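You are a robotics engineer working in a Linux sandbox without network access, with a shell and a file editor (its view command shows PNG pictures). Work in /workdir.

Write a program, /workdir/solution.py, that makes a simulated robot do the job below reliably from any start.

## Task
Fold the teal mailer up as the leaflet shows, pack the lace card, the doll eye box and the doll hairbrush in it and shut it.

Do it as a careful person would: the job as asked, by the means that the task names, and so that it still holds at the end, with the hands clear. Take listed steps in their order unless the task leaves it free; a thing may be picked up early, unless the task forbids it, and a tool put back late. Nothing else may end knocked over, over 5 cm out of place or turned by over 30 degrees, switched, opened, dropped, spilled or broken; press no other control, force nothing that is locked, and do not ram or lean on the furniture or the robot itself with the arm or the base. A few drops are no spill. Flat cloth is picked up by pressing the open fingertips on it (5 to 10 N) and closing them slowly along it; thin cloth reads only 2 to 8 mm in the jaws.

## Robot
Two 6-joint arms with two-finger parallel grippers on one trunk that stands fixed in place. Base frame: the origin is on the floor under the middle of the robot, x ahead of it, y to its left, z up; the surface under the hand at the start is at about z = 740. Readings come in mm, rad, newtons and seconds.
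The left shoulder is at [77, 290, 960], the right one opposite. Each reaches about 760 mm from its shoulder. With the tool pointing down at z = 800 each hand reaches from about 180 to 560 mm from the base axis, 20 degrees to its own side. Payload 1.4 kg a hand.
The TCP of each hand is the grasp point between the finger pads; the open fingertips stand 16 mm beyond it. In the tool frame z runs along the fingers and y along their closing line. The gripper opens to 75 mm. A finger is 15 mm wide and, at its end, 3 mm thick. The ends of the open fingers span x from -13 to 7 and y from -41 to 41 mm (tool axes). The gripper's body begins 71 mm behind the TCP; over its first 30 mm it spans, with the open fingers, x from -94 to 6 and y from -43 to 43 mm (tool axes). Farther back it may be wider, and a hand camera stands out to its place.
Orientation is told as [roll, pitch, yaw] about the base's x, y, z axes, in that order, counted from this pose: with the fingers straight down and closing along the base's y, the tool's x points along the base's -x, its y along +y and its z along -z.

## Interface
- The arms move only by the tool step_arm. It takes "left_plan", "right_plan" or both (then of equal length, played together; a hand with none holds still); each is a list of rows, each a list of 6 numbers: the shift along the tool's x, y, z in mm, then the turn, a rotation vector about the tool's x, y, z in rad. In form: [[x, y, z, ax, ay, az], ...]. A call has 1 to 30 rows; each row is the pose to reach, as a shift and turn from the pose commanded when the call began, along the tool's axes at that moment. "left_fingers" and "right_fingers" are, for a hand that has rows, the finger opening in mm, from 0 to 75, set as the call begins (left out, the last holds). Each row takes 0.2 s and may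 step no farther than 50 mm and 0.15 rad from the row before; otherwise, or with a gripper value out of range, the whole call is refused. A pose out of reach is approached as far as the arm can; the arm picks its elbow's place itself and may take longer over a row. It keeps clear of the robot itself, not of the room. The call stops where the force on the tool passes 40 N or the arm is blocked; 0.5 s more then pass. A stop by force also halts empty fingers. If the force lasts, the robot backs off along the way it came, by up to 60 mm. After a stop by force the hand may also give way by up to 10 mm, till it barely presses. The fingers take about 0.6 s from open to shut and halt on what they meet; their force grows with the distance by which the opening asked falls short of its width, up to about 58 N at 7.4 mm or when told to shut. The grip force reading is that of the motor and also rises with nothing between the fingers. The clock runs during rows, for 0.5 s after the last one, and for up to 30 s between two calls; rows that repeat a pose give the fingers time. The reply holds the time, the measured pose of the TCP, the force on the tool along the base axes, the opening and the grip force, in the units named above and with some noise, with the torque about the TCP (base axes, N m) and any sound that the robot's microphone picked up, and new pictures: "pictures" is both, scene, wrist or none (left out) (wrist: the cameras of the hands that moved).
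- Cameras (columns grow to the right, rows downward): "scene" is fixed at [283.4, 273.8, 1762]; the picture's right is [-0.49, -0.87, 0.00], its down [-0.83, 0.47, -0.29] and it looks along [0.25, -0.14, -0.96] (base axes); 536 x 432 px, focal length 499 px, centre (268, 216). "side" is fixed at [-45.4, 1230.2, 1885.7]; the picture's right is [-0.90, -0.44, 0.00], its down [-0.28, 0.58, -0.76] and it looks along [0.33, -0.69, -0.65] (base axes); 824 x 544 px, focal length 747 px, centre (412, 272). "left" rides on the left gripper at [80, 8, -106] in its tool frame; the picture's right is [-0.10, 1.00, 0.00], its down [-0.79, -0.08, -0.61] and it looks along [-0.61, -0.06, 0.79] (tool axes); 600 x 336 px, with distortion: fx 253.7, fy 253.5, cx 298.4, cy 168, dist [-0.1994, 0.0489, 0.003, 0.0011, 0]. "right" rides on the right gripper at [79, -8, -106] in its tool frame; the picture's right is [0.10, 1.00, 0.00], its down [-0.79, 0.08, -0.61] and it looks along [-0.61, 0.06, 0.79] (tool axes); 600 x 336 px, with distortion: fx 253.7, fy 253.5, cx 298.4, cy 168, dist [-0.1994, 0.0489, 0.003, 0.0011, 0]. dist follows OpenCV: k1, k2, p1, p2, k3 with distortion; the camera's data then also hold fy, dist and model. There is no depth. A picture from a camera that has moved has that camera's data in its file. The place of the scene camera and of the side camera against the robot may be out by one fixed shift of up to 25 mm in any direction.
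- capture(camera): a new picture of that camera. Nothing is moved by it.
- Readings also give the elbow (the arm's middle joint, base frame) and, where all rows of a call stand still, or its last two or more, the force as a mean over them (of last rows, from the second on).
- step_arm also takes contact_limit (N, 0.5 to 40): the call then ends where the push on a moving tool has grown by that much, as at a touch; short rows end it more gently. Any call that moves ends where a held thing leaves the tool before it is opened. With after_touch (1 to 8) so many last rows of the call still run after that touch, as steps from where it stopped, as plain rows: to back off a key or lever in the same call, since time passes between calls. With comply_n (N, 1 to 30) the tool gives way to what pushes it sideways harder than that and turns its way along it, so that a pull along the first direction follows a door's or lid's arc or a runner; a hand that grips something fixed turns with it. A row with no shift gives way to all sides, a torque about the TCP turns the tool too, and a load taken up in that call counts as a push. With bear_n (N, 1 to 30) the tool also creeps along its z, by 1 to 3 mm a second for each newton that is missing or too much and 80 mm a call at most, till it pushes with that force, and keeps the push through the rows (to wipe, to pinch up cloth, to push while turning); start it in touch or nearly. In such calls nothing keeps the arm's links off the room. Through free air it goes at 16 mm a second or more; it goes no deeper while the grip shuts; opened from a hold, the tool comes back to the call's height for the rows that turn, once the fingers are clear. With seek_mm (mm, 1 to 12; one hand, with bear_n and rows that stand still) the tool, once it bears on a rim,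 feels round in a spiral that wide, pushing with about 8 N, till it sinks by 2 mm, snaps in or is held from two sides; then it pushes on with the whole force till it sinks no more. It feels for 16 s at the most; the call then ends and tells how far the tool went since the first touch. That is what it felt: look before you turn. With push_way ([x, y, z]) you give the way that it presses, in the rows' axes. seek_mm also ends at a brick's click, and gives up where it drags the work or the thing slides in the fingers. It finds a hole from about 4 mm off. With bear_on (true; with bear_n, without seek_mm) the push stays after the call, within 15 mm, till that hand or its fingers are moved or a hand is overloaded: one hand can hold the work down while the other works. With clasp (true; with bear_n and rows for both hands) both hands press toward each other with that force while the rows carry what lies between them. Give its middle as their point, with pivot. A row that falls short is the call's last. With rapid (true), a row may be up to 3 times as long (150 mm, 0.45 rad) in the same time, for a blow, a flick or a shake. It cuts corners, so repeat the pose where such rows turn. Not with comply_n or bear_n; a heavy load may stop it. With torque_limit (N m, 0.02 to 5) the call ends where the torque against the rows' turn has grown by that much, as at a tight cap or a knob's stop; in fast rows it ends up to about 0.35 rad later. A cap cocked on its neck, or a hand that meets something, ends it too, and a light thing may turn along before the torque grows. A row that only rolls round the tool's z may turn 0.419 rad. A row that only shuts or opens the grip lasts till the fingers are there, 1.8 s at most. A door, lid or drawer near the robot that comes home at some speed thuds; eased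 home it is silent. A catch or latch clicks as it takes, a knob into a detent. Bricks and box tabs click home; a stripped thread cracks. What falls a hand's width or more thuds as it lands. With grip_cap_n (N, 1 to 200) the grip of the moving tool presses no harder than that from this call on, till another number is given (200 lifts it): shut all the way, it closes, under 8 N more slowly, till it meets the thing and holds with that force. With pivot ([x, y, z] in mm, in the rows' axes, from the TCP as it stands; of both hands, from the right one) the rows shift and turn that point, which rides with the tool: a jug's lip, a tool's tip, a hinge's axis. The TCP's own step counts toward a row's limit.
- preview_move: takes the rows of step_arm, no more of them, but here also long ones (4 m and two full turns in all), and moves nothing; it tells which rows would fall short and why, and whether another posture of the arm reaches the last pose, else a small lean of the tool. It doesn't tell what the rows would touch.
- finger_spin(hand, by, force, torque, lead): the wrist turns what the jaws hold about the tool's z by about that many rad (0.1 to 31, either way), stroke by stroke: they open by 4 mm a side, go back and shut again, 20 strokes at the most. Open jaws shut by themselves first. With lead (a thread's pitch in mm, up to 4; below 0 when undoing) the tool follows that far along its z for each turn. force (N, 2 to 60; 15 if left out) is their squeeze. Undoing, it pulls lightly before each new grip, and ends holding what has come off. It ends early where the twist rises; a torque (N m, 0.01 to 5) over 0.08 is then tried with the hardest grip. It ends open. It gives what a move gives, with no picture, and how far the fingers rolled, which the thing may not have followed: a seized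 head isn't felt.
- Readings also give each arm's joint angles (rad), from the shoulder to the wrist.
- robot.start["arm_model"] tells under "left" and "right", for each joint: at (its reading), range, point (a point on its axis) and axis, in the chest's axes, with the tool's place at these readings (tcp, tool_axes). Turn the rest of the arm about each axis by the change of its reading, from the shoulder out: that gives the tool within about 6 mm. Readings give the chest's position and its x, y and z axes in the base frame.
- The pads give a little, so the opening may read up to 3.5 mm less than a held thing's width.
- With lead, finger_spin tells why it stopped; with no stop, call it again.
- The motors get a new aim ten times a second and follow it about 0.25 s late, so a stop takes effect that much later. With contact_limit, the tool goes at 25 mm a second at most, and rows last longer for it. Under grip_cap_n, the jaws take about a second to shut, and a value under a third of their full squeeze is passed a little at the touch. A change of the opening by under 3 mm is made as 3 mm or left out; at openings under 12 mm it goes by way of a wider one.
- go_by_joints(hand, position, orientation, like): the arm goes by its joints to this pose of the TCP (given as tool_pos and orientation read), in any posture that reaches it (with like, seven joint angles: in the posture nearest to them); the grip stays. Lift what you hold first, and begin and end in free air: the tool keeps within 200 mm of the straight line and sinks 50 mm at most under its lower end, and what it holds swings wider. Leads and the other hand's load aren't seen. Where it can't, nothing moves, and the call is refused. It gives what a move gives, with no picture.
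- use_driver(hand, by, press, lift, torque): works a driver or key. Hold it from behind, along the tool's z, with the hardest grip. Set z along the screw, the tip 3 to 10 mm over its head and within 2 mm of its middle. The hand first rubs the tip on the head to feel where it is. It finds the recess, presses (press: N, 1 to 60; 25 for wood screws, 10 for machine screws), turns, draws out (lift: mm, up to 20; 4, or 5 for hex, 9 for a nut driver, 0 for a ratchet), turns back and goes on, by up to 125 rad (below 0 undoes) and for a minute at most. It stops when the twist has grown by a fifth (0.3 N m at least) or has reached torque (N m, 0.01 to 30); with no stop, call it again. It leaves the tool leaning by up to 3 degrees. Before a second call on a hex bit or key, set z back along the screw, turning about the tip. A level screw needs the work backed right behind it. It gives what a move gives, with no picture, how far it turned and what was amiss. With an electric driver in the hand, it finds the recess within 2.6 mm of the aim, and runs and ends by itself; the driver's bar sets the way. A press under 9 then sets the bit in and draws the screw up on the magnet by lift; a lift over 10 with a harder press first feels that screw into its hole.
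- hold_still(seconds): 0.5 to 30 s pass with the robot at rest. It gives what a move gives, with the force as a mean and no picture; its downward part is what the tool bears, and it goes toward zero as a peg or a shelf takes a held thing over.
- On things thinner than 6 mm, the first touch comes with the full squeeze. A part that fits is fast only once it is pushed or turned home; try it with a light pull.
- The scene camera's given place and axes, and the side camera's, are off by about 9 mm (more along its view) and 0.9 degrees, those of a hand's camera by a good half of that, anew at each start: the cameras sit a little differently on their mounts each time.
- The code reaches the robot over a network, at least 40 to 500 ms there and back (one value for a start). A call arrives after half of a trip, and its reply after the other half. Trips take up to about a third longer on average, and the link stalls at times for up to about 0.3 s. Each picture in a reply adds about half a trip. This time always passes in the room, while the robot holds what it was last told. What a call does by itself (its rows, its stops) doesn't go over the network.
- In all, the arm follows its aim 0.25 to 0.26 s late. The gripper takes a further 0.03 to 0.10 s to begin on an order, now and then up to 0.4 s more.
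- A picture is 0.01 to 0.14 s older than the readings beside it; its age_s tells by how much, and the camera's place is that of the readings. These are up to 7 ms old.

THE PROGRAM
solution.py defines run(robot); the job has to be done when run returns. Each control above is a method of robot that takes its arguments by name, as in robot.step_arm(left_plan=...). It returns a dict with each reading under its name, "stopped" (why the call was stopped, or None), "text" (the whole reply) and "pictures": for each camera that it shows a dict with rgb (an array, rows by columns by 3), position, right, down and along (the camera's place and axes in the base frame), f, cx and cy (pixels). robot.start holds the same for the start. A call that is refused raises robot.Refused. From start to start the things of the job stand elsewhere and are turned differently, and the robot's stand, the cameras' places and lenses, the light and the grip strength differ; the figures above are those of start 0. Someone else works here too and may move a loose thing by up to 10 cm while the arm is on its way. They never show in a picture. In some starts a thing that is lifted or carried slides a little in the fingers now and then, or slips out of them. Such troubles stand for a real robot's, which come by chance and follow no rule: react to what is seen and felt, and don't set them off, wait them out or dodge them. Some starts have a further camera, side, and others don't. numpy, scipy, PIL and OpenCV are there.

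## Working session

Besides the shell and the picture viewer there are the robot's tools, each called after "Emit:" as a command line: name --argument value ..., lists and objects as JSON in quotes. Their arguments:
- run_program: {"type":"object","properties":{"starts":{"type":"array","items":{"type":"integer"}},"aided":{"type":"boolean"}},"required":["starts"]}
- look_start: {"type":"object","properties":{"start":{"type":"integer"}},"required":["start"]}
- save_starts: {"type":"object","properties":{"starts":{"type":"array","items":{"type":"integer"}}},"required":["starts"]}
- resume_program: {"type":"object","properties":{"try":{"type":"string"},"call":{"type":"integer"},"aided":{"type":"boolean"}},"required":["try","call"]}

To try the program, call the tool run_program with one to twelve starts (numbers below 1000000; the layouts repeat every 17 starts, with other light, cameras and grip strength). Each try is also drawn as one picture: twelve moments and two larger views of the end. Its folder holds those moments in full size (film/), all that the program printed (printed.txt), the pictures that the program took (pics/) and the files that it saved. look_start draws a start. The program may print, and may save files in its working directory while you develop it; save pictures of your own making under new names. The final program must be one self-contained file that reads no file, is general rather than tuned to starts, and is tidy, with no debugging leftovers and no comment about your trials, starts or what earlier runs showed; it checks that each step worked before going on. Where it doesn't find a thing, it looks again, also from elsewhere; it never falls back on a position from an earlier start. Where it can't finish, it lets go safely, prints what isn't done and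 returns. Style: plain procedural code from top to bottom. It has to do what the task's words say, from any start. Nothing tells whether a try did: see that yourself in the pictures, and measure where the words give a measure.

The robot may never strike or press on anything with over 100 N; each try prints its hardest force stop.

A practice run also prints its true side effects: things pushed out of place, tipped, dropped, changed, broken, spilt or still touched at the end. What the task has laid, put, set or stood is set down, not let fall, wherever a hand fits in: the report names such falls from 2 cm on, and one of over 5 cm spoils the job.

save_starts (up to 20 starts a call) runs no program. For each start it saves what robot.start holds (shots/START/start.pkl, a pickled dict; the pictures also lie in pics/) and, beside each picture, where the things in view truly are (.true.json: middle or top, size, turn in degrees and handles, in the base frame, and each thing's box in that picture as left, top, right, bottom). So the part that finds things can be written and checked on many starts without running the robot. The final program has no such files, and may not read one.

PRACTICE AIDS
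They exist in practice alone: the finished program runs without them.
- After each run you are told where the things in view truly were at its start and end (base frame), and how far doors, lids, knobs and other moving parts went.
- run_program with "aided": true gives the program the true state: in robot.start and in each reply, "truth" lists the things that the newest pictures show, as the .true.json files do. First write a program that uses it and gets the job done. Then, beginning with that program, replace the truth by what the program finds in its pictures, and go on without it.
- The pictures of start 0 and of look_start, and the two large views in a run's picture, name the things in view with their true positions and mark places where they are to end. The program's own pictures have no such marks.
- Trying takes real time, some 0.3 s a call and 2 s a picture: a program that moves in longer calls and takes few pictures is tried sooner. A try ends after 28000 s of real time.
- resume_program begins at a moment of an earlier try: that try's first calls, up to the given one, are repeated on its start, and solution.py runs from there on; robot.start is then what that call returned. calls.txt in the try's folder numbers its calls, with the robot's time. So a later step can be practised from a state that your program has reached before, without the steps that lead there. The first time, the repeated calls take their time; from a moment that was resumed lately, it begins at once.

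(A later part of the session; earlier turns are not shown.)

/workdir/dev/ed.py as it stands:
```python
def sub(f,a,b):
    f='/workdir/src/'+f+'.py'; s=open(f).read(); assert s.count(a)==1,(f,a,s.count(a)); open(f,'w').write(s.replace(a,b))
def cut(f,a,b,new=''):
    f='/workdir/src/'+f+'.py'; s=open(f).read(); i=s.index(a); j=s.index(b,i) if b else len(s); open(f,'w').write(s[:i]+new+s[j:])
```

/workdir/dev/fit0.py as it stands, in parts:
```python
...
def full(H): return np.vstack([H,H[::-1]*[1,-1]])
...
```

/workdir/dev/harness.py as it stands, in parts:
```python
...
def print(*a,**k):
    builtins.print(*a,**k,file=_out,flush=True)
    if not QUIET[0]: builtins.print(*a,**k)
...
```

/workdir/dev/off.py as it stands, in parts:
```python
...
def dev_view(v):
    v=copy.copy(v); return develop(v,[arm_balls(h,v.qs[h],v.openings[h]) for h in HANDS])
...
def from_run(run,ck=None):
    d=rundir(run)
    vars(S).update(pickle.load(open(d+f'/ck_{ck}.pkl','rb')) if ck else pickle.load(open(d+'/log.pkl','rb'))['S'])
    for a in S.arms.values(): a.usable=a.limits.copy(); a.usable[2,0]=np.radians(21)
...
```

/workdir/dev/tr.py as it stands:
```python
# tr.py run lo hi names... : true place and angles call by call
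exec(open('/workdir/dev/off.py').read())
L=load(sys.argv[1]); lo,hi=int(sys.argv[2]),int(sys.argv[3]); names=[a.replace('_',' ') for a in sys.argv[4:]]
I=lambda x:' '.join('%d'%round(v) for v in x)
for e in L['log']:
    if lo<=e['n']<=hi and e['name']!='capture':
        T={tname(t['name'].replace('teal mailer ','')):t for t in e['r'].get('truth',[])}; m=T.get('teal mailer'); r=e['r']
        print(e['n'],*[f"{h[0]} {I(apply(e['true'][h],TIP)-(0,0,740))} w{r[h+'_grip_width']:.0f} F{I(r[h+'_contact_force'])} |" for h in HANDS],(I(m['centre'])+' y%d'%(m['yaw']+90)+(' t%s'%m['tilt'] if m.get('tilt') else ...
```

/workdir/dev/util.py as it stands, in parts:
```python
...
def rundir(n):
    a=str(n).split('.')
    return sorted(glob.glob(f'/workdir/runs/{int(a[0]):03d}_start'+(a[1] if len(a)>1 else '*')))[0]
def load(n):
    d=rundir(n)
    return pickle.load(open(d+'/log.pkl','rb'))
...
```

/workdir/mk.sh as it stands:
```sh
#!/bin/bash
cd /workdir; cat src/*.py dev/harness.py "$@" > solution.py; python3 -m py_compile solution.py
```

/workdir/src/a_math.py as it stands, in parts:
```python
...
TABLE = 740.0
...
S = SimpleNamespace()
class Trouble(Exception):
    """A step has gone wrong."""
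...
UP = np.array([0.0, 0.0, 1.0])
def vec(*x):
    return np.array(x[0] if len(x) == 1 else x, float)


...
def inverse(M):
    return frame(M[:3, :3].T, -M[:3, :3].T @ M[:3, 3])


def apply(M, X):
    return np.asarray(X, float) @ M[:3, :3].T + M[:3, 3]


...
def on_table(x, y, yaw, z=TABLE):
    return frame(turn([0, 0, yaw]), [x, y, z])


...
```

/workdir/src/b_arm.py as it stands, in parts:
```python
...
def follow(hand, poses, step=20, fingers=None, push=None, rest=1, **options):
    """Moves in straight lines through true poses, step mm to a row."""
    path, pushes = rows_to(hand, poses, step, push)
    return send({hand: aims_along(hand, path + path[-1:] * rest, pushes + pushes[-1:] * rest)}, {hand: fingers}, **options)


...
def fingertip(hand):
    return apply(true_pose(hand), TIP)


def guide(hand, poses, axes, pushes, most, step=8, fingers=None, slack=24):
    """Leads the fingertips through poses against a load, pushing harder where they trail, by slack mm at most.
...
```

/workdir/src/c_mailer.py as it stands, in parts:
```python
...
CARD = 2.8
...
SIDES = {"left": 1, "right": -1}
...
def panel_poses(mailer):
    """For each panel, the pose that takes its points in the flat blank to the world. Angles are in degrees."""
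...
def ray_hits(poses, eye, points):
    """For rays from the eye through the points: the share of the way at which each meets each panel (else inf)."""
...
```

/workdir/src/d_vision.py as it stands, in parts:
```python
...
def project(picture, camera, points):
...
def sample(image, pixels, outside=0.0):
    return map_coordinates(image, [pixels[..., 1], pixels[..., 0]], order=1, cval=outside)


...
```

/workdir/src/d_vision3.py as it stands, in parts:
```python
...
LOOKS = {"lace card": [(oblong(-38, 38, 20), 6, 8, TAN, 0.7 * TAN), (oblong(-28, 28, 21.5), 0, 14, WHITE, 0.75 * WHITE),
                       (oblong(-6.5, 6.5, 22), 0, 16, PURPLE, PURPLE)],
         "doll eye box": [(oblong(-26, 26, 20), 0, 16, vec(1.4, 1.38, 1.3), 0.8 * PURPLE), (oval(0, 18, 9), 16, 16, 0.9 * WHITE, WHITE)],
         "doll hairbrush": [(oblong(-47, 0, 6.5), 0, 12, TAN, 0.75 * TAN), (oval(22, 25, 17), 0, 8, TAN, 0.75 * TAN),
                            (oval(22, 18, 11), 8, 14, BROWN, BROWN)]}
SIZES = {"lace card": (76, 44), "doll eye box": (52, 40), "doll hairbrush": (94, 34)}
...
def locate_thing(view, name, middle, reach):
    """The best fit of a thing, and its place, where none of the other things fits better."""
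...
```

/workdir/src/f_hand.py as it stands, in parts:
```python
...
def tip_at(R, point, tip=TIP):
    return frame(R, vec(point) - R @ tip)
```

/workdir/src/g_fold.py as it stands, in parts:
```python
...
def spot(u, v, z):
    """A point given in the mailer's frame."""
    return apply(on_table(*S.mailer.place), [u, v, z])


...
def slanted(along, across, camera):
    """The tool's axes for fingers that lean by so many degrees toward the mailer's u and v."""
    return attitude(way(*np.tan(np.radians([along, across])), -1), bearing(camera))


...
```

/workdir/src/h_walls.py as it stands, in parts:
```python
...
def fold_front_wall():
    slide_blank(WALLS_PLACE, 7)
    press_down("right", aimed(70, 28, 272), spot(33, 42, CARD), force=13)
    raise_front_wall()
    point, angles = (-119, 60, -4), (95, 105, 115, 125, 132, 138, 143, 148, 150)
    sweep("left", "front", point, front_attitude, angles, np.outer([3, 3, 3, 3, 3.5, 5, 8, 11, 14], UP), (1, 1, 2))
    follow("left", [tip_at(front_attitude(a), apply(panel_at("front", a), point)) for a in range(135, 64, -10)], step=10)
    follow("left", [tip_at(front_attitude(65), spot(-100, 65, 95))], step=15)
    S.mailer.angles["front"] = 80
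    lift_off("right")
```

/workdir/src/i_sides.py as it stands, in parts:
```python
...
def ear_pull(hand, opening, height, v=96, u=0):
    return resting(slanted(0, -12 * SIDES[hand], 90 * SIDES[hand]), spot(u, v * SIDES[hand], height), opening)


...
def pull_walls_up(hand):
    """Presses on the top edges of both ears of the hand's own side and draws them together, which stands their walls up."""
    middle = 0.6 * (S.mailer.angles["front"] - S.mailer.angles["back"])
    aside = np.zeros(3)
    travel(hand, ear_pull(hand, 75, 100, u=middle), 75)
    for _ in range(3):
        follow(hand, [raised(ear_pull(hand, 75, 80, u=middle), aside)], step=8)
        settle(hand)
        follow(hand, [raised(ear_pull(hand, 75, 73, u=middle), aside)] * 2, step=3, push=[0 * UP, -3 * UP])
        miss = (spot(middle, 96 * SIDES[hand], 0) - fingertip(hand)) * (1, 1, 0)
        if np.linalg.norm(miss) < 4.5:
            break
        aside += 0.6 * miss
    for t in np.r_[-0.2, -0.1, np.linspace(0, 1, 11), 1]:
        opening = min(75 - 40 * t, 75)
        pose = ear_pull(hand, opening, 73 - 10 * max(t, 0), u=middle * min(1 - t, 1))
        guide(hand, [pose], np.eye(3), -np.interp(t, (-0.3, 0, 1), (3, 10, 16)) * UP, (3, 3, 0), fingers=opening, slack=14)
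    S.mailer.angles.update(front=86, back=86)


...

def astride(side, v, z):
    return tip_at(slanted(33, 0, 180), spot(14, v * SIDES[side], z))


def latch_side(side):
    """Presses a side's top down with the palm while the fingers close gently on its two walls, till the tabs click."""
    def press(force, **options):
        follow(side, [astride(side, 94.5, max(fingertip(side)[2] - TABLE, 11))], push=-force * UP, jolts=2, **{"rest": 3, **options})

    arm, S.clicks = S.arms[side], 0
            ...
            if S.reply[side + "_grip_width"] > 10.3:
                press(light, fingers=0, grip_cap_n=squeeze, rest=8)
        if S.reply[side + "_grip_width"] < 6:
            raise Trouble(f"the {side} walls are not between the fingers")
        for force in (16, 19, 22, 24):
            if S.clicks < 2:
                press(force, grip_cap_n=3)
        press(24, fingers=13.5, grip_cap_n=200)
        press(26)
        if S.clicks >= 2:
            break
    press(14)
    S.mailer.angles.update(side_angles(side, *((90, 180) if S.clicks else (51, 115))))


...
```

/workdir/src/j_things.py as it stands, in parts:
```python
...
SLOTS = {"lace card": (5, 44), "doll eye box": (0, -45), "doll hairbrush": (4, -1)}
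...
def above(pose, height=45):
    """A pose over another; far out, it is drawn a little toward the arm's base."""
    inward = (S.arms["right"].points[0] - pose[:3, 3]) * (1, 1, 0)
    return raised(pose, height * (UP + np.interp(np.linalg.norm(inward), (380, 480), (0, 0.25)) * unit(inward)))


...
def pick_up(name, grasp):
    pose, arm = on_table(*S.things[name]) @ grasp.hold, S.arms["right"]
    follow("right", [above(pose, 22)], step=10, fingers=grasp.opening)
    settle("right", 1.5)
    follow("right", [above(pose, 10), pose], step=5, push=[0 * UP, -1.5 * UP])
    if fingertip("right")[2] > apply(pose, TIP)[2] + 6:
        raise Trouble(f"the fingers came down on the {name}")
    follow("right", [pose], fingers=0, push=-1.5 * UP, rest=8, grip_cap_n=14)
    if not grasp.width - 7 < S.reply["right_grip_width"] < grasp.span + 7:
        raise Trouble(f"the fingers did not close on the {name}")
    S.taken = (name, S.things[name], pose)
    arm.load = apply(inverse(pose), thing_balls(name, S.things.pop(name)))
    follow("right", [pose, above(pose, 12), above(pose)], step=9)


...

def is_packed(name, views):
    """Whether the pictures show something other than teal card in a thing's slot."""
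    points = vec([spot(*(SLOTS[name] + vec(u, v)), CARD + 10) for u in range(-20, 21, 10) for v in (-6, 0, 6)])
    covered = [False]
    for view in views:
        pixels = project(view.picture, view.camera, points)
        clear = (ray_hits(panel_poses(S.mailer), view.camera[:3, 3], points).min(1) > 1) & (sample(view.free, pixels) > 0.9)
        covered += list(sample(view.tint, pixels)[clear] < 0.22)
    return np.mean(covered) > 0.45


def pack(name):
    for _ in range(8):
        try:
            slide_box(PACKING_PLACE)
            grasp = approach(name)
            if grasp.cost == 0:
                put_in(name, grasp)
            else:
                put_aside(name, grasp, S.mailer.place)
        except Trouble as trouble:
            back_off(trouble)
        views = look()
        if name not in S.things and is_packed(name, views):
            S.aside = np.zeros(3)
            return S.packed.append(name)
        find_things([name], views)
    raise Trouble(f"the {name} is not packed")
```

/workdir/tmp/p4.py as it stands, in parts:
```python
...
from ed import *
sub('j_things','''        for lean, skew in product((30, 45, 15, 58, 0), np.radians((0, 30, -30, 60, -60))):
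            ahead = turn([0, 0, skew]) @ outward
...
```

```bash
cd /workdir && python3 - <<'EOF'
import sys; sys.path.insert(0,'dev')
from ed import *
sub('h_walls','(95, 105, 115, 125, 132, 138, 143, 148, 150)','(95, 105, 115, 125, 132, 138, 143, 148)')
sub('h_walls','[3, 3, 3, 3, 3.5, 5, 8, 11, 14]','[3, 3, 3, 3, 3.5, 5, 8, 11]')
sub('i_sides','''        pose = ear_pull(hand, opening, 73 - 10 * max(t, 0), u=middle * min(1 - t, 1))
        guide(hand, [pose], np.eye(3), -np.interp(t, (-0.3, 0, 1), (3, 10, 16)) * UP, (3, 3, 0), fingers=opening, slack=14)
''','''        pose = ear_pull(hand, opening, 73 - 10 * max(t, 0), 97, middle * min(1 - t, 1))
        guide(hand, [pose], np.eye(3), -np.interp(t, (-0.3, 0, 1), (3, 10, 16)) * UP, (3, 2.5, 0), fingers=opening, slack=28)
    if fingertip(hand)[2] < TABLE + 57:
        raise Trouble("a finger has slipped off its ear")
''')
sub('i_sides','''def astride(side, v, z):
    return tip_at(slanted(33, 0, 180), spot(14, v * SIDES[side], z))''','''def astride(side, v, z, pitch=33):
    return tip_at(slanted(pitch, 0, 180), spot(14, v * SIDES[side], z))''')
sub('i_sides','''    def press(force, **options):
        follow(side, [astride(side, 94.5, max(fingertip(side)[2] - TABLE, 11))], push=-force * UP, jolts=2, **{"rest": 3, **options})
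''','''    def press(force, pitch=33, **options):
        pose = astride(side, 94.5, max(fingertip(side)[2] - TABLE - force / 10, 4), pitch)
        follow(side, [pose], push=-force * UP, jolts=2, **{"rest": 3, **options})
''')
sub('i_sides','''        press(26)
        if S.clicks''','''        press(26, 35)
        press(26, 34)
        if S.clicks''')
sub('j_things','''[above(pose, 10), pose], step=5, push=[0 * UP, -1.5 * UP])''','''[above(pose, 10), pose], step=4, push=[0 * UP, -1.5 * UP], jolts=1)''')
EOF
cat > dev/x.py <<'EOF'
RESUME=('102_start109',680)
STOP[0]=lambda:S.mailer.angles['right outer']>80
EOF
./mk.sh dev/x.py; ls runs/102_start109 | head -3
```

```text
calls.txt
ck_1005.pkl
ck_1061.pkl
```

Emit:
resume_program --try "runs/102_start109" --call 680 --aided true

```text
start 109: the program ran to its end; ended at 1236 s after 76 calls; force stops 1, the hardest at 40 N; side effects: none; picture: runs/103_start109/film.png
truly, at the start (base frame, mm): teal mailer middle [401.0, 214.0, 741.0], turned -94.0 degrees; lace card middle [416.0, -129.0, 748.0], turned 164.0 degrees; teal mailer inside top [405.0, 214.0, 743.0], turned -94.0 degrees; doll eye box middle [659.0, 10.0, 748.0], turned 60.0 degrees; doll hairbrush middle [569.0, -65.0, 748.0], turned -63.0 degrees; teal mailer front wall middle [304.0, 220.0, 741.0], turned to 0.0 degrees (shut 90.0, open 0.0); teal mailer left front ear middle [313.0, 343.0, 741.0], turned to -0.0 degrees (shut 90.0, open 0.0); teal mailer right front ear middle [297.0, 98.0, 741.0], turned to -0.0 degrees (shut 90.0, open 0.0); pinned hair strip middle [335.0, -258.0, 756.0], turned -180.0 degrees; teal mailer left outer wall middle [410.0, 349.0, 741.0], turned to 0.0 degrees (shut 90.0, open 0.0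); teal mailer right outer wall middle [393.0, 79.0, 741.0], turned to -0.0 degrees (shut 90.0, open 0.0); pinned hair strip middle [391.0, -258.0, 756.0], turned -180.0 degrees; teal mailer right inner wall middle [387.0, 0.0, 741.0], turned to 0.0 degrees (shut 90.0, open 0.0); teal mailer back wall middle [499.0, 208.0, 741.0], turned to -0.0 degrees (shut 90.0, open 0.0); teal mailer left wall top middle [413.0, 388.0, 741.0], turned to 0.0 degrees (shut 90.0, open 0.0); pinned hair strip middle [447.0, -258.0, 756.0], turned -180.0 degrees
truly, at the end (base frame, mm): teal mailer middle [418.0, 121.0, 741.0], turned -90.0 degrees; lace card middle [527.0, -170.0, 748.0], turned -164.0 degrees; teal mailer inside top [422.0, 121.0, 743.0], turned -90.0 degrees; doll eye box middle [509.0, -97.0, 748.0], turned 27.0 degrees; doll hairbrush middle [622.0, -95.0, 748.0], turned -160.0 degrees; teal mailer left lid wing middle [474.0, 233.0, 875.0], turned to 20.6 degrees (shut 90.0, open 0.0); teal mailer right lid wing middle [482.0, 6.0, 875.0], turned to 0.1 degrees (shut 90.0, open 0.0); teal mailer right wall top middle [417.0, 26.0, 814.0], turned to 90.4 degrees (shut 90.0, open 0.0); teal mailer left wall top middle [419.0, 216.0, 815.0], turned to 88.4 degrees (shut 90.0, open 0.0); teal mailer tuck flap middle [486.0, 121.0, 967.0], turned to -0.6 degrees (shut 90.0, open 0.0); teal mailer right front ear middle [383.0, 26.0, 777.0], turned to 89.5 degrees (shut 90.0, open 0.0); teal mailer left front ear middle [384.0, 216.0, 777.0], turned to 89.5 degrees (shut 90.0, open 0.0); teal mailer right outer wall middle [417.0, 23.0, 778.0], turned to 89.6 degrees (shut 90.0, open 0.0); teal mailer left outer wall middle [419.0, 220.0, 778.0], turned to 89.6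 degrees (shut 90.0, open 0.0); teal mailer right inner wall middle [417.0, 30.0, 778.0], turned to 89.1 degrees (shut 90.0, open 0.0); teal mailer left inner wall middle [419.0, 212.0, 779.0], turned to 91.0 degrees (shut 90.0, open 0.0)
truly, parts that move: teal mailer front wall turns from 90 (shut) to 0 (open) degrees: 0 at the start, 0 to 144 on the way, 89.2 at the end; teal mailer left front ear turns from 90 (shut) to 0 (open) degrees: -0 at the start, -14.7 to 167.5 on the way, 89.5 at the end; teal mailer right front ear turns from 90 (shut) to 0 (open) degrees: -0 at the start, -19.9 to 164.4 on the way, 89.5 at the end; teal mailer left outer wall turns from 90 (shut) to 0 (open) degrees: 0 at the start, -4.1 to 90.3 on the way, 89.6 at the end; teal mailer right outer wall turns from 90 (shut) to 0 (open) degrees: -0 at the start, -0.1 to 90.4 on the way, 89.6 at the end; teal mailer right inner wall turns from 90 (shut) to 0 (open) degrees: 0 at the start, 0 to 135.5 on the way, 89.1 at the end; teal mailer back wall turns from 90 (shut) to 0 (open) degrees: -0 at the start, -0.1 to 145.7 on the way, 89.2 at the end; teal mailer left wall top turns from 90 (shut) to 0 (open) degrees: 0 at the start, -0.5 to 91.1 on the way, 88.4 at the end
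real 66 cpu 4 sim 1236.5
```

```bash
cd /workdir && cat runs/103_start109/out.txt | cut -c1-200; python3 dev/tr.py 103.109 726 744 right_top right_inner | cut -c1-200
```

```text
fold_side t1130 (398 121 -1) off -14 -0 0 s96 front=90 back=88 LFear=87/90 LBear=85/90 Lwing=21/20 Louter=91/90 Ltop=91/90 Linner=90/89 RFear=84/85 RBear=84/84 Rinner=13 ck 687
  SOUND 735 heard: click, click
fold t1233 (404 121 -0) off -14 -0 -0 s96 RBear=84/90 Router=90/90 Rtop=97/90 Rinner=90/89 raise_~5 latch_~6 ck 756
real 66 cpu 4 sim 1236.5
726 l 395 219 41 w9 F-2 -1 1 | r 409 41 26 w45 F-4 -4 2 | 417 122 741 y-1 right top=11 right inner=135 
727 l 396 218 41 w9 F-3 0 1 | r 411 42 23 w45 F-1 0 2 | 417 121 742 y-1 right top=11 right inner=136 
728 l 396 219 41 w9 F-4 0 0 | r 412 31 19 w16 F3 4 0 | 418 123 742 y-1 right top=48 right inner=125 
729 l 396 218 41 w9 F0 0 0 | r 411 29 17 w15 F0 1 1 | 418 121 742 y-1 right top=52 right inner=122 
730 l 395 216 41 w9 F-5 1 0 | r 409 28 15 w15 F1 4 5 | 418 121 742 y-1 right top=51 right inner=123 
731 l 395 217 41 w9 F0 0 -2 | r 410 28 16 w10 F0 -1 2 | 418 121 742 y-1 right top=59 right inner=120 
732 l 395 217 41 w10 F-4 1 1 | r 409 26 13 w9 F-2 -3 11 | 418 121 741 y-1 right top=61 right inner=119 
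733 l 395 217 41 w10 F-3 2 1 | r 407 27 10 w9 F-1 1 20 | 418 121 742 y-1 right top=69 right inner=111 
734 l 395 217 41 w10 F-3 2 2 | r 407 25 7 w9 F-1 2 23 | 418 121 742 y-1 right top=78 right inner=102 
735 l 395 217 41 w10 F-3 0 1 | r 406 25 6 w9 F-2 0 26 | 418 121 742 y-1 right top=80 right inner=100 CLICKCLICK
736 l 395 217 41 w10 F-3 2 1 | r 408 28 7 w13 F-4 0 25 | 418 121 742 y-1 right top=85 right inner=95 
737 l 395 217 41 w10 F-1 -1 2 | r 409 26 8 w13 F2 4 22 | 418 121 742 y-1 right top=90 right inner=89 
738 l 395 217 41 w10 F0 1 2 | r 408 27 7 w13 F-3 0 24 | 418 121 742 y-1 right top=91 right inner=89 
739 l 395 217 41 w10 F0 0 1 | r 409 28 9 w13 F-3 -2 16 | 418 121 741 y-1 right top=91 right inner=89 
740 l 395 217 41 w10 F-2 1 3 | r 411 27 13 w13 F0 1 -1 | 418 121 741 y-1 right top=90 right inner=89 
741 l 395 217 41 w10 F0 0 4 | r 409 23 13 w26 F0 -1 -2 | 418 121 741 y-1 right top=90 right inner=89 
742 l 395 217 41 w10 F-2 0 3 | r 372 25 88 w26 F0 -1 -3 | 418 121 741 y-1 right top=90 right inner=89 
743 l 394 216 41 w10 F2 0 0 | r 372 25 88 w26 F0 0 -2 | 418 121 742 y0 right top=90 right inner=89 
744 l 394 216 41 w40 F3 -1 -1 | r 372 25 88 w26 F0 0 -1 | 418 121 741 y0 right top=90 right inner=89 
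```

```bash
cd /workdir && cat > tmp/st4.py <<'EOF'
import sys; sys.path.insert(0,'dev')
from off import *
tot=0
for d in sorted(glob.glob('runs/0[6-9]*_start*')+glob.glob('runs/1*_start*')):
    try: txt=open(d+'/out.txt').read()
    except Exception:
        try: txt=open(d+'/printed.txt').read()
        except Exception: continue
    tot+=txt.count('pick[')
    for l in txt.split('\n'):
        if 'left the tool' in l or 'thud' in l: print(d[5:],l[:220])
print(tot)
EOF
python3 tmp/st4.py; grep -l -i "slip\|slid" runs/*/calls.txt | head
```

```text
176
```

```bash
cd /workdir && cat > tmp/st5.py <<'EOF'
import sys; sys.path.insert(0,'dev')
from off import *
import re
for d in sorted(glob.glob('runs/09[5-9]_start*')+glob.glob('runs/10[02]_start*')):
    try: txt=open(d+'/out.txt').read(); log=pickle.load(open(d+'/log.pkl','rb'))['log']
    except Exception: continue
    byn={e['n']:e for e in log}; out=[]
    for n,nm in re.findall(r'pick\[(\d+)\] c\S+ p\S+ t\S+ w\d+ +(\w+):',txt):
        n=int(n); rel=[]
        for k in range(n-1,n+9):
            e=byn.get(k)
            if not e or e['name']!='step_arm': continue
            if abs(e['r']['right_grip_width']-byn[n]['r']['right_grip_width'])>6: break
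            for t in e['r'].get('truth',[]):
                if t['name'].endswith(nm): rel.append(np.r_[apply(inverse(e['true']['right']),t['centre']),0])
        if len(rel)>1: out.append('%s:%.0f'%(nm,np.linalg.norm(vec(rel)-rel[0],axis=1).max()))
    print(d[5:],*out)
EOF
python3 tmp/st5.py
```

```text
095_start10 rush:1 card:2 card:2 card:3
096_start10
097_start12
098_start13
099_start13 box:6 card:7 card:6 box:3 rush:2
100_start1 box:2 card:2 rush:13 card:1 box:4 rush:6 rush:1 rush:3 rush:1
100_start10 card:3 rush:3 card:3 box:1 rush:3
100_start11 card:2
100_start15 card:21 box:12 box:23 rush:17
100_start16 box:10
100_start2 box:8 card:23 rush:18 rush:17 card:10 box:8 rush:3 rush:8
100_start6 box:5 card:8 card:6 card:5 box:3 rush:5
102_start102 box:3 card:11 card:5 box:3 rush:13 rush:5
102_start105 box:11 card:1 card:2 box:9 box:4 rush:6 rush:3
102_start106 card:4 card:3 box:3 rush:5
102_start109 card:8 rush:199 box:11 rush:17 card:6 box:22 box:25 rush:7
102_start113 card:3 card:5 box:4 box:8 rush:5
102_start118 box:9 card:6 box:5 rush:8
```

```bash
cd /workdir && cat > tmp/b4.py <<'EOF'
import sys; sys.path.insert(0,'dev')
from off import *
import re
for run in ('102.109','102.102','102.118','100.2'):
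    d=rundir(run); txt=open(d+'/out.txt').read(); V=load(run)['views']
    ck=int(re.findall(r'^pack .*ck (\d+)',txt,re.M)[-1]); from_run(run,ck)
    for v in V:
        if ck-4<=v.n<=ck and v.name!='left':
            w=dev_view(v); out=[]
            for name in LOOKS:
                f,p=locate_thing(w,name,vec(S.station[0]+30,-160),310); out.append('%s %.2f %s'%(name[-4:],f,apply(inverse(on_table(*S.mailer.place)),[*p[:2],0])[:2].round()))
            print(run,v.name,*out)
EOF
python3 tmp/b4.py
```

```text
102.109 right card 0.44 [ 3. 45.]  box 0.34 [21. 53.] rush 0.50 [-2.  3.]
102.109 scene card 0.24 [-67. -58.]  box 0.54 [ -6. -54.] rush 0.47 [ 198. -299.]
102.102 right card 0.44 [ 4. 44.]  box 0.35 [22. 51.] rush 0.45 [-9. -1.]
102.102 scene card 0.52 [ 5. 41.]  box 0.46 [  6. -52.] rush 0.58 [-12.  -5.]
102.118 right card 0.43 [ 2. 44.]  box 0.29 [ -0. -45.] rush 0.70 [-8.  2.]
102.118 scene card 0.31 [-62. -64.]  box 0.48 [  1. -47.] rush 0.36 [ 218. -379.]
100.2 right card 0.40 [ 1. 42.]  box 0.27 [  3. -44.] rush 0.55 [-2.  1.]
100.2 scene card 0.29 [-66. -34.]  box 0.36 [  3. -45.] rush 0.26 [ 9. -1.]
```

```bash
cd /workdir && cat > tmp/b5.py <<'EOF'
import sys; sys.path.insert(0,'dev')
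from off import *
import re
def count(views,packed):
    cells=vec([c for c in product(range(-48,49,8),range(-80,81,8)) if all((abs(vec(c)-SLOTS[n])>vec(SIZES[n])/2+8).any() for n in packed)])
    points=apply(on_table(*S.mailer.place),np.c_[cells,np.full(len(cells),CARD+10)])
    votes=np.zeros(len(cells))
    for view in views:
        pixels=project(view.picture,view.camera,points)
        clear=(ray_hits(panel_poses(S.mailer),view.camera[:3,3],points).min(1)>1)&(sample(view.free,pixels)>0.9)
        votes+=clear*np.sign(0.22-sample(view.tint,pixels))
    return (votes>0).sum()
for d in sorted(glob.glob('runs/10[02]_start*')):
    run=d[5:8]+'.'+d.split('start')[1]; txt=open(d+'/out.txt').read(); V=load(run)['views']; out=[]
    cks=[int(c) for c in re.findall(r'^(?:pack|slide_box) .*ck (\d+)',txt,re.M)]
    for i,ck in enumerate(cks):
        from_run(run,ck); views=[dev_view(v) for v in V if ck-4<=v.n<=ck]
        nxt=len(pickle.load(open(d+f'/ck_{cks[i+1]}.pkl','rb'))['packed']) if i+1<len(cks) else 3
        out.append(('+' if nxt>len(S.packed) else '-')+str(count(views,S.packed)))
    print(run,*out)
EOF
python3 tmp/b5.py
```

```text
100.1 -0 +59 +43 -0 -0 -0 -0 -0 -0 +41
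100.10 -0 +45 +45 +38
100.11
100.15 -0 +57 -0 +41 +38
100.16
100.2 -0 +60 +43 -0 +40
100.6 -0 -0 +60 +47 +43
102.102 -0 -0 +61 +42 -0 +39
102.105 -0 -0 +57 -0 +35 -0 +40
102.106 -0 +56 +41 +40
102.109 -0 +52 -0 +39 +37
102.113 -0 +65 -0 +46 +40
102.118 -0 +55 +37 +42
```

```bash
cd /workdir && python3 - <<'EOF'
import sys; sys.path.insert(0,'dev')
from ed import *
cut('j_things','def is_packed(name, views):','def pack(name):','''def is_fuller(views):
    """Whether the pictures show something that is not teal on the mailer's floor, besides what has been packed before."""
    cells = [cell for cell in product(range(-48, 49, 8), range(-80, 81, 8))
             if all((abs(vec(cell) - SLOTS[name]) > vec(SIZES[name]) / 2 + 8).any() for name in S.packed)]
    points, votes = vec([spot(*cell, CARD + 10) for cell in cells]), 0
    for view in views:
        pixels = project(view.picture, view.camera, points)
        clear = (ray_hits(panel_poses(S.mailer), view.camera[:3, 3], points).min(1) > 1) & (sample(view.free, pixels) > 0.9)
        votes += clear * np.sign(0.22 - sample(view.tint, pixels))
    return (votes > 0).sum() > 14


''')
sub('j_things','if name not in S.things and is_packed(name, views):','if name not in S.things and is_fuller(views):')
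EOF
: > dev/x.py; ./mk.sh dev/x.py
```

```text
(no output)
```

Emit:
run_program --starts '[120,121,124,125,127,128,131,132,133,134]' --aided true

```text
start 120: the program ran to its end; ended at 1200 s after 672 calls; force stops 3, the hardest at 44 N; side effects: mailer right inner is still touched; mailer left side is still touched; mailer left inner is still touched; picture: runs/104_start120/film.png
truly, at the start (base frame, mm): teal mailer middle [345.0, 261.0, 741.0], turned -66.0 degrees; lace card middle [525.0, -63.0, 748.0], turned 119.0 degrees; teal mailer inside top [349.0, 262.0, 743.0], turned -66.0 degrees; doll eye box middle [437.0, -121.0, 748.0], turned 162.0 degrees; doll hairbrush middle [600.0, -67.0, 748.0], turned 96.0 degrees; pinned hair strip middle [285.0, -496.0, 756.0], turned 0.0 degrees; pinned hair strip middle [341.0, -496.0, 756.0], turned 0.0 degrees; pinned hair strip middle [397.0, -496.0, 756.0], turned 0.0 degrees; teal mailer right front ear middle [306.0, 109.0, 741.0], turned to -0.0 degrees (shut 90.0, open 0.0); teal mailer front wall middle [255.0, 221.0, 741.0], turned to 0.0 degrees (shut 90.0, open 0.0); pinned hair strip middle [453.0, -496.0, 756.0], turned 0.0 degrees; teal mailer right outer wall middle [399.0, 137.0, 741.0], turned to -0.0 degrees (shut 90.0, open 0.0); teal mailer right wall top middle [415.0, 101.0, 741.0], turned to 0.0 degrees (shut 90.0, open 0.0); pinned hair strip middle [285.0, -208.0, 756.0], turned -180.0 degrees; pinned hair strip middle [341.0, -208.0, 756.0], turned -180.0 degrees; teal mailer right inner wall middle [431.0, 65.0, 741.0], turned to 0.0 degrees (shut 90.0, open 0.0)
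truly, at the end (base frame, mm): teal mailer middle [297.0, 351.0, 942.0], turned -147.0 degrees; lace card middle [504.0, -94.0, 748.0], turned -171.0 degrees; teal mailer inside top [299.0, 348.0, 943.0], turned -147.0 degrees; doll eye box middle [237.0, -106.0, 748.0], turned -100.0 degrees; doll hairbrush middle [503.0, -345.0, 748.0], turned -64.0 degrees; teal mailer left outer wall middle [372.0, 389.0, 1005.0], turned to 90.4 degrees (shut 90.0, open 0.0); teal mailer left inner wall middle [366.0, 384.0, 1007.0], turned to 120.9 degrees (shut 90.0, open 0.0); teal mailer left front ear middle [347.0, 415.0, 1015.0], turned to 90.0 degrees (shut 90.0, open 0.0); teal mailer left back ear middle [392.0, 357.0, 996.0], turned to 90.0 degrees (shut 90.0, open 0.0); teal mailer left wall top middle [365.0, 373.0, 1039.0], turned to 58.6 degrees (shut 90.0, open 0.0); teal mailer front wall middle [255.0, 388.0, 992.0], turned to 84.2 degrees (shut 90.0, open 0.0); teal mailer back wall middle [333.0, 287.0, 959.0], turned to 82.4 degrees (shut 90.0, open 0.0); teal mailer left lid wing middle [444.0, 278.0, 1051.0], turned to 23.3 degrees (shut 90.0, open 0.0); teal mailer lid middle [359.0, 219.0, 1008.0], turned to -50.2 degrees (shut 90.0, open 0.0); teal mailer right front ear middle [192.0, 314.0, 957.0], turned to 82.3 degrees (shut 90.0, open 0.0); teal mailer right back ear middle [230.0, 245.0, 933.0], turned to 53.3 degrees (shut 90.0, open 0.0)
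truly, parts that move: teal mailer right front ear turns from 90 (shut) to 0 (open) degrees: -0 at the start, -17.6 to 167 on the way, 82.3 at the end; teal mailer front wall turns from 90 (shut) to 0 (open) degrees: 0 at the start, 0 to 143.3 on the way, 84.2 at the end; teal mailer right outer wall turns from 90 (shut) to 0 (open) degrees: -0 at the start, -0.4 to 2.3 on the way, -0.4 at the end; teal mailer right wall top turns from 90 (shut) to 0 (open) degrees: 0 at the start, -1.9 to 2.2 on the way, 0.1 at the end; teal mailer right inner wall turns from 90 (shut) to 0 (open) degrees: 0 at the start, 0 to 45.3 on the way, 15.1 at the end; teal mailer left inner wall turns from 90 (shut) to 0 (open) degrees: 0 at the start, 0 to 137 on the way, 120.9 at the end; teal mailer left wall top turns from 90 (shut) to 0 (open) degrees: 0 at the start, -1.3 to 70 on the way, 58.6 at the end; teal mailer left outer wall turns from 90 (shut) to 0 (open) degrees: 0 at the start, -4.2 to 90.5 on the way, 90.4 at the end
real 789 cpu 146 sim 1199.9

start 121: the program ran to its end; ended at 1842 s after 1133 calls; force stops 2, the hardest at 43 N; side effects: none; picture: runs/104_start121/film.png
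truly, at the start (base frame, mm): teal mailer middle [395.0, 256.0, 741.0], turned -108.0 degrees; lace card middle [441.0, -95.0, 748.0], turned -62.0 degrees; teal mailer inside top [398.0, 254.0, 743.0], turned -108.0 degrees; doll eye box middle [340.0, -52.0, 748.0], turned -15.0 degrees; doll hairbrush middle [452.0, -4.0, 748.0], turned -174.0 degrees; teal mailer front wall middle [302.0, 286.0, 741.0], turned to 0.0 degrees (shut 90.0, open 0.0); pinned hair strip middle [335.0, -208.0, 756.0], turned -180.0 degrees; teal mailer right front ear middle [265.0, 169.0, 741.0], turned to -0.0 degrees (shut 90.0, open 0.0); teal mailer right inner wall middle [328.0, 52.0, 741.0], turned to 0.0 degrees (shut 90.0, open 0.0); pinned hair strip middle [391.0, -208.0, 756.0], turned -180.0 degrees; teal mailer right outer wall middle [353.0, 127.0, 741.0], turned to -0.0 degrees (shut 90.0, open 0.0); teal mailer right wall top middle [341.0, 89.0, 741.0], turned to 0.0 degrees (shut 90.0, open 0.0); teal mailer left front ear middle [341.0, 402.0, 741.0], turned to -0.0 degrees (shut 90.0, open 0.0); pinned hair strip middle [447.0, -208.0, 756.0], turned -180.0 degrees; teal mailer back wall middle [488.0, 225.0, 741.0], turned to -0.0 degrees (shut 90.0, open 0.0); teal mailer left outer wall middle [436.0, 384.0, 741.0], turned to 0.0 degrees (shut 90.0, open 0.0)
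truly, at the end (base frame, mm): teal mailer right wall top middle [392.0, -10.0, 815.0], turned to 87.8 degrees (shut 90.0, open 0.0); teal mailer left wall top middle [415.0, 179.0, 815.0], turned to 85.8 degrees (shut 90.0, open 0.0); teal mailer right lid wing middle [395.0, -1.0, 785.0], turned to 91.2 degrees (shut 90.0, open 0.0); teal mailer right outer wall middle [392.0, -13.0, 778.0], turned to 89.6 degrees (shut 90.0, open 0.0); teal mailer right inner wall middle [393.0, -6.0, 779.0], turned to 91.6 degrees (shut 90.0, open 0.0); teal mailer left lid wing middle [416.0, 170.0, 785.0], turned to 92.1 degrees (shut 90.0, open 0.0); teal mailer left outer wall middle [416.0, 183.0, 778.0], turned to 89.6 degrees (shut 90.0, open 0.0); teal mailer left inner wall middle [415.0, 176.0, 779.0], turned to 93.6 degrees (shut 90.0, open 0.0); teal mailer lid middle [404.0, 85.0, 812.0], turned to 91.3 degrees (shut 90.0, open 0.0); pinned hair strip middle [391.0, -208.0, 756.0], turned -180.0 degrees; pinned hair strip middle [335.0, -208.0, 756.0], turned -180.0 degrees; teal mailer front wall middle [342.0, 92.0, 778.0], turned to 89.4 degrees (shut 90.0, open 0.0); pinned hair strip middle [447.0, -208.0, 756.0], turned -180.0 degrees; teal mailer back wall middle [464.0, 78.0, 778.0], turned to 90.9 degrees (shut 90.0, open 0.0); pinned hair strip middle [503.0, -207.0, 756.0], turned -180.0 degrees; pinned hair strip middle [559.0, -207.0, 756.0], turned -180.0 degrees
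truly, parts that move: teal mailer front wall turns from 90 (shut) to 0 (open) degrees: 0 at the start, 0 to 142.6 on the way, 89.4 at the end; teal mailer right front ear turns from 90 (shut) to 0 (open) degrees: -0 at the start, -15 to 168.5 on the way, 89.5 at the end; teal mailer right inner wall turns from 90 (shut) to 0 (open) degrees: 0 at the start, 0 to 139.8 on the way, 91.6 at the end; teal mailer right outer wall turns from 90 (shut) to 0 (open) degrees: -0 at the start, -0.1 to 90.4 on the way, 89.6 at the end; teal mailer right wall top turns from 90 (shut) to 0 (open) degrees: 0 at the start, -3 to 91.9 on the way, 87.8 at the end; teal mailer left front ear turns from 90 (shut) to 0 (open) degrees: -0 at the start, -14.4 to 166.8 on the way, 89.6 at the end; teal mailer back wall turns from 90 (shut) to 0 (open) degrees: -0 at the start, -0.1 to 144.2 on the way, 90.9 at the end; teal mailer left outer wall turns from 90 (shut) to 0 (open) degrees: 0 at the start, -4.1 to 90.3 on the way, 89.6 at the end
real 1082 cpu 98 sim 1842.1

start 124: the program ran to its end; ended at 2037 s after 1004 calls; force stops 3, the hardest at 41 N; side effects: none; picture: runs/104_start124/film.png
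truly, at the start (base frame, mm): teal mailer middle [386.0, 19.0, 741.0], turned -92.0 degrees; lace card middle [515.0, -240.0, 748.0], turned 31.0 degrees; teal mailer inside top [390.0, 19.0, 743.0], turned -92.0 degrees; doll eye box middle [673.0, -175.0, 748.0], turned -64.0 degrees; doll hairbrush middle [595.0, -211.0, 748.0], turned -94.0 degrees; teal mailer front wall middle [288.0, 23.0, 741.0], turned to 0.0 degrees (shut 90.0, open 0.0); teal mailer right inner wall middle [378.0, -195.0, 741.0], turned to 0.0 degrees (shut 90.0, open 0.0); teal mailer right wall top middle [379.0, -156.0, 741.0], turned to 0.0 degrees (shut 90.0, open 0.0); teal mailer left front ear middle [293.0, 145.0, 741.0], turned to -0.0 degrees (shut 90.0, open 0.0); teal mailer right outer wall middle [381.0, -116.0, 741.0], turned to -0.0 degrees (shut 90.0, open 0.0); teal mailer right front ear middle [285.0, -100.0, 741.0], turned to -0.0 degrees (shut 90.0, open 0.0); pinned hair strip middle [335.0, -358.0, 756.0], turned 180.0 degrees; pinned hair strip middle [391.0, -358.0, 756.0], turned -180.0 degrees; teal mailer left outer wall middle [391.0, 154.0, 741.0], turned to 0.0 degrees (shut 90.0, open 0.0); pinned hair strip middle [447.0, -358.0, 756.0], turned -180.0 degrees; teal mailer right back ear middle [478.0, -107.0, 741.0], turned to 0.0 degrees (shut 90.0, open 0.0)
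truly, at the end (base frame, mm): teal mailer right wall top middle [384.0, -14.0, 815.0], turned to 86.9 degrees (shut 90.0, open 0.0); teal mailer left wall top middle [409.0, 175.0, 815.0], turned to 84.8 degrees (shut 90.0, open 0.0); teal mailer right lid wing middle [387.0, -4.0, 785.0], turned to 93.8 degrees (shut 90.0, open 0.0); teal mailer right outer wall middle [384.0, -17.0, 778.0], turned to 89.6 degrees (shut 90.0, open 0.0); teal mailer right inner wall middle [385.0, -10.0, 779.0], turned to 92.5 degrees (shut 90.0, open 0.0); teal mailer left lid wing middle [409.0, 164.0, 785.0], turned to 95.5 degrees (shut 90.0, open 0.0); teal mailer left outer wall middle [409.0, 178.0, 778.0], turned to 89.6 degrees (shut 90.0, open 0.0); teal mailer left inner wall middle [408.0, 171.0, 779.0], turned to 94.6 degrees (shut 90.0, open 0.0); teal mailer lid middle [397.0, 80.0, 812.0], turned to 91.5 degrees (shut 90.0, open 0.0); teal mailer front wall middle [335.0, 88.0, 778.0], turned to 89.4 degrees (shut 90.0, open 0.0); teal mailer tuck flap middle [338.0, 88.0, 777.0], turned to 88.2 degrees (shut 90.0, open 0.0); teal mailer back wall middle [457.0, 73.0, 778.0], turned to 90.8 degrees (shut 90.0, open 0.0); pinned hair strip middle [335.0, -358.0, 756.0], turned 180.0 degrees; pinned hair strip middle [391.0, -358.0, 756.0], turned -180.0 degrees; pinned hair strip middle [447.0, -358.0, 756.0], turned -180.0 degrees; pinned hair strip middle [503.0, -358.0, 756.0], turned -180.0 degrees
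truly, parts that move: teal mailer front wall turns from 90 (shut) to 0 (open) degrees: 0 at the start, 0 to 143.2 on the way, 89.4 at the end; teal mailer right inner wall turns from 90 (shut) to 0 (open) degrees: 0 at the start, 0 to 139.6 on the way, 92.5 at the end; teal mailer right wall top turns from 90 (shut) to 0 (open) degrees: 0 at the start, -1.9 to 91.4 on the way, 86.9 at the end; teal mailer left front ear turns from 90 (shut) to 0 (open) degrees: -0 at the start, -13.6 to 167 on the way, 89.6 at the end; teal mailer right outer wall turns from 90 (shut) to 0 (open) degrees: -0 at the start, -0.1 to 90.4 on the way, 89.6 at the end; teal mailer right front ear turns from 90 (shut) to 0 (open) degrees: -0 at the start, -17.4 to 162.7 on the way, 89.5 at the end; teal mailer left outer wall turns from 90 (shut) to 0 (open) degrees: 0 at the start, -4.9 to 90.3 on the way, 89.6 at the end; teal mailer right back ear turns from 90 (shut) to 0 (open) degrees: 0 at the start, -22.3 to 161.9 on the way, 89.6 at the end
real 1071 cpu 67 sim 2033.7

start 125: the program ran to its end; ended at 1243 s after 634 calls; force stops 3, the hardest at 45 N; side effects: mailer right dust is still touched; mailer right side is still touched; mailer left side is still touched; mailer left inner is still touched; picture: runs/104_start125/film.png
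truly, at the start (base frame, mm): teal mailer middle [356.0, 173.0, 741.0], turned -100.0 degrees; lace card middle [530.0, -49.0, 748.0], turned 79.0 degrees; teal mailer inside top [360.0, 172.0, 743.0], turned -100.0 degrees; doll eye box middle [437.0, -75.0, 748.0], turned -10.0 degrees; doll hairbrush middle [514.0, -160.0, 748.0], turned 29.0 degrees; teal mailer front wall middle [260.0, 190.0, 741.0], turned to 0.0 degrees (shut 90.0, open 0.0); teal mailer left outer wall middle [380.0, 306.0, 741.0], turned to 0.0 degrees (shut 90.0, open 0.0); teal mailer left front ear middle [282.0, 311.0, 741.0], turned to -0.0 degrees (shut 90.0, open 0.0); teal mailer back wall middle [452.0, 156.0, 741.0], turned to -0.0 degrees (shut 90.0, open 0.0); teal mailer left wall top middle [387.0, 345.0, 741.0], turned to 0.0 degrees (shut 90.0, open 0.0); teal mailer left back ear middle [473.0, 277.0, 741.0], turned to 0.0 degrees (shut 90.0, open 0.0); teal mailer right outer wall middle [332.0, 40.0, 741.0], turned to -0.0 degrees (shut 90.0, open 0.0); teal mailer right front ear middle [239.0, 69.0, 741.0], turned to -0.0 degrees (shut 90.0, open 0.0); teal mailer right inner wall middle [318.0, -38.0, 741.0], turned to 0.0 degrees (shut 90.0, open 0.0); pinned hair strip middle [285.0, -258.0, 756.0], turned 180.0 degrees; pinned hair strip middle [341.0, -258.0, 756.0], turned -180.0 degrees
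truly, at the end (base frame, mm): teal mailer middle [221.0, 401.0, 917.0], turned -172.0 degrees; lace card middle [581.0, -21.0, 748.0], turned 25.0 degrees; teal mailer inside top [222.0, 397.0, 917.0], turned -172.0 degrees; doll eye box middle [637.0, -108.0, 748.0], turned 19.0 degrees; doll hairbrush middle [514.0, -160.0, 748.0], turned 29.0 degrees; teal mailer left wall top middle [308.0, 378.0, 998.0], turned to 58.9 degrees (shut 90.0, open 0.0); teal mailer left inner wall middle [308.0, 394.0, 967.0], turned to 120.7 degrees (shut 90.0, open 0.0); teal mailer left outer wall middle [315.0, 397.0, 965.0], turned to 90.4 degrees (shut 90.0, open 0.0); teal mailer left front ear middle [304.0, 429.0, 982.0], turned to 90.0 degrees (shut 90.0, open 0.0); teal mailer left back ear middle [319.0, 362.0, 948.0], turned to 90.0 degrees (shut 90.0, open 0.0); teal mailer front wall middle [206.0, 441.0, 978.0], turned to 83.2 degrees (shut 90.0, open 0.0); teal mailer back wall middle [231.0, 326.0, 920.0], turned to 82.7 degrees (shut 90.0, open 0.0); teal mailer left lid wing middle [339.0, 273.0, 1006.0], turned to 26.8 degrees (shut 90.0, open 0.0); teal mailer lid middle [232.0, 252.0, 978.0], turned to -27.3 degrees (shut 90.0, open 0.0); teal mailer right wall top middle [181.0, 420.0, 861.0], turned to -1.1 degrees (shut 90.0, open 0.0); teal mailer right outer wall middle [152.0, 403.0, 882.0], turned to -133.9 degrees (shut 90.0, open 0.0)
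truly, parts that move: teal mailer front wall turns from 90 (shut) to 0 (open) degrees: 0 at the start, 0 to 142.6 on the way, 83.2 at the end; teal mailer left outer wall turns from 90 (shut) to 0 (open) degrees: 0 at the start, -2.3 to 90.9 on the way, 90.4 at the end; teal mailer left front ear turns from 90 (shut) to 0 (open) degrees: -0 at the start, -14.4 to 165.2 on the way, 90 at the end; teal mailer back wall turns from 90 (shut) to 0 (open) degrees: -0 at the start, -0.1 to 147.8 on the way, 82.7 at the end; teal mailer left wall top turns from 90 (shut) to 0 (open) degrees: 0 at the start, -0.4 to 70.4 on the way, 58.9 at the end; teal mailer left back ear turns from 90 (shut) to 0 (open) degrees: 0 at the start, -24.6 to 167.4 on the way, 90 at the end; teal mailer right outer wall turns from 90 (shut) to 0 (open) degrees: -0 at the start, -133.9 to 10.9 on the way, -133.9 at the end; teal mailer right front ear turns from 90 (shut) to 0 (open) degrees: -0 at the start, -15 to 161.8 on the way, 85.5 at the end
real 760 cpu 124 sim 1241.2

start 127: the program ran to its end; ended at 1800 s after 1044 calls; force stops 0; side effects: none; picture: runs/104_start127/film.png
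truly, at the start (base frame, mm): teal mailer middle [358.0, 182.0, 741.0], turned -101.0 degrees; lace card middle [587.0, -33.0, 748.0], turned 124.0 degrees; teal mailer inside top [362.0, 181.0, 743.0], turned -101.0 degrees; doll eye box middle [625.0, -129.0, 748.0], turned -101.0 degrees; doll hairbrush middle [439.0, -142.0, 748.0], turned 34.0 degrees; pinned hair strip middle [335.0, -546.0, 756.0], turned 0.0 degrees; pinned hair strip middle [391.0, -546.0, 756.0], turned 0.0 degrees; pinned hair strip middle [447.0, -546.0, 756.0], turned 0.0 degrees; pinned hair strip middle [503.0, -546.0, 756.0], turned 0.0 degrees; teal mailer front wall middle [262.0, 201.0, 741.0], turned to 0.0 degrees (shut 90.0, open 0.0); teal mailer right front ear middle [239.0, 81.0, 741.0], turned to -0.0 degrees (shut 90.0, open 0.0); teal mailer right outer wall middle [332.0, 50.0, 741.0], turned to 0.0 degrees (shut 90.0, open 0.0); pinned hair strip middle [559.0, -546.0, 756.0], turned 0.0 degrees; teal mailer right wall top middle [324.0, 11.0, 741.0], turned to 0.0 degrees (shut 90.0, open 0.0); teal mailer back wall middle [454.0, 163.0, 741.0], turned to -0.0 degrees (shut 90.0, open 0.0); teal mailer left front ear middle [287.0, 321.0, 741.0], turned to -0.0 degrees (shut 90.0, open 0.0)
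truly, at the end (base frame, mm): teal mailer right wall top middle [379.0, -14.0, 815.0], turned to 86.6 degrees (shut 90.0, open 0.0); teal mailer left wall top middle [403.0, 175.0, 815.0], turned to 85.7 degrees (shut 90.0, open 0.0); teal mailer right lid wing middle [381.0, -6.0, 785.0], turned to 90.2 degrees (shut 90.0, open 0.0); teal mailer right outer wall middle [378.0, -17.0, 778.0], turned to 89.6 degrees (shut 90.0, open 0.0); teal mailer right inner wall middle [379.0, -10.0, 779.0], turned to 92.8 degrees (shut 90.0, open 0.0); teal mailer left lid wing middle [403.0, 165.0, 785.0], turned to 93.9 degrees (shut 90.0, open 0.0); teal mailer left outer wall middle [404.0, 178.0, 778.0], turned to 89.6 degrees (shut 90.0, open 0.0); teal mailer left inner wall middle [403.0, 171.0, 779.0], turned to 93.7 degrees (shut 90.0, open 0.0); teal mailer lid middle [391.0, 80.0, 812.0], turned to 91.2 degrees (shut 90.0, open 0.0); teal mailer front wall middle [330.0, 89.0, 778.0], turned to 89.3 degrees (shut 90.0, open 0.0); teal mailer back wall middle [451.0, 73.0, 778.0], turned to 91.0 degrees (shut 90.0, open 0.0); pinned hair strip middle [335.0, -258.0, 756.0], turned -180.0 degrees; pinned hair strip middle [391.0, -258.0, 756.0], turned -180.0 degrees; pinned hair strip middle [447.0, -258.0, 756.0], turned -180.0 degrees; pinned hair strip middle [503.0, -257.0, 756.0], turned -180.0 degrees; pinned hair strip middle [559.0, -257.0, 756.0], turned -180.0 degrees
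truly, parts that move: teal mailer front wall turns from 90 (shut) to 0 (open) degrees: 0 at the start, 0 to 144 on the way, 89.3 at the end; teal mailer right front ear turns from 90 (shut) to 0 (open) degrees: -0 at the start, -19.3 to 164.4 on the way, 89.5 at the end; teal mailer right outer wall turns from 90 (shut) to 0 (open) degrees: 0 at the start, -0.1 to 90.4 on the way, 89.6 at the end; teal mailer right wall top turns from 90 (shut) to 0 (open) degrees: 0 at the start, -0.7 to 90.6 on the way, 86.6 at the end; teal mailer back wall turns from 90 (shut) to 0 (open) degrees: -0 at the start, -0.1 to 147.3 on the way, 91 at the end; teal mailer left front ear turns from 90 (shut) to 0 (open) degrees: -0 at the start, -15.4 to 167.1 on the way, 89.6 at the end; teal mailer left inner wall turns from 90 (shut) to 0 (open) degrees: 0 at the start, 0 to 137.7 on the way, 93.7 at the end; teal mailer left wall top turns from 90 (shut) to 0 (open) degrees: 0 at the start, -0.7 to 91.5 on the way, 85.7 at the end
real 1009 cpu 91 sim 1799.5

start 128: the program ran to its end; ended at 1940 s after 1174 calls; force stops 0; side effects: none; picture: runs/104_start128/film.png
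truly, at the start (base frame, mm): teal mailer middle [433.0, 156.0, 741.0], turned -84.0 degrees; lace card middle [368.0, -194.0, 748.0], turned -175.0 degrees; teal mailer inside top [437.0, 157.0, 743.0], turned -84.0 degrees; doll eye box middle [521.0, -173.0, 748.0], turned -14.0 degrees; doll hairbrush middle [681.0, -121.0, 748.0], turned -73.0 degrees; pinned hair strip middle [385.0, -596.0, 756.0], turned 0.0 degrees; pinned hair strip middle [441.0, -596.0, 756.0], turned 0.0 degrees; teal mailer front wall middle [336.0, 146.0, 741.0], turned to 0.0 degrees (shut 90.0, open 0.0); teal mailer left front ear middle [324.0, 268.0, 741.0], turned to -0.0 degrees (shut 90.0, open 0.0); pinned hair strip middle [497.0, -596.0, 756.0], turned 0.0 degrees; teal mailer right front ear middle [350.0, 24.0, 741.0], turned to -0.0 degrees (shut 90.0, open 0.0); pinned hair strip middle [385.0, -308.0, 756.0], turned 180.0 degrees; teal mailer left outer wall middle [419.0, 291.0, 741.0], turned to 0.0 degrees (shut 90.0, open 0.0); pinned hair strip middle [441.0, -308.0, 756.0], turned -180.0 degrees; pinned hair strip middle [553.0, -596.0, 756.0], turned 0.0 degrees; teal mailer right outer wall middle [448.0, 22.0, 741.0], turned to -0.0 degrees (shut 90.0, open 0.0)
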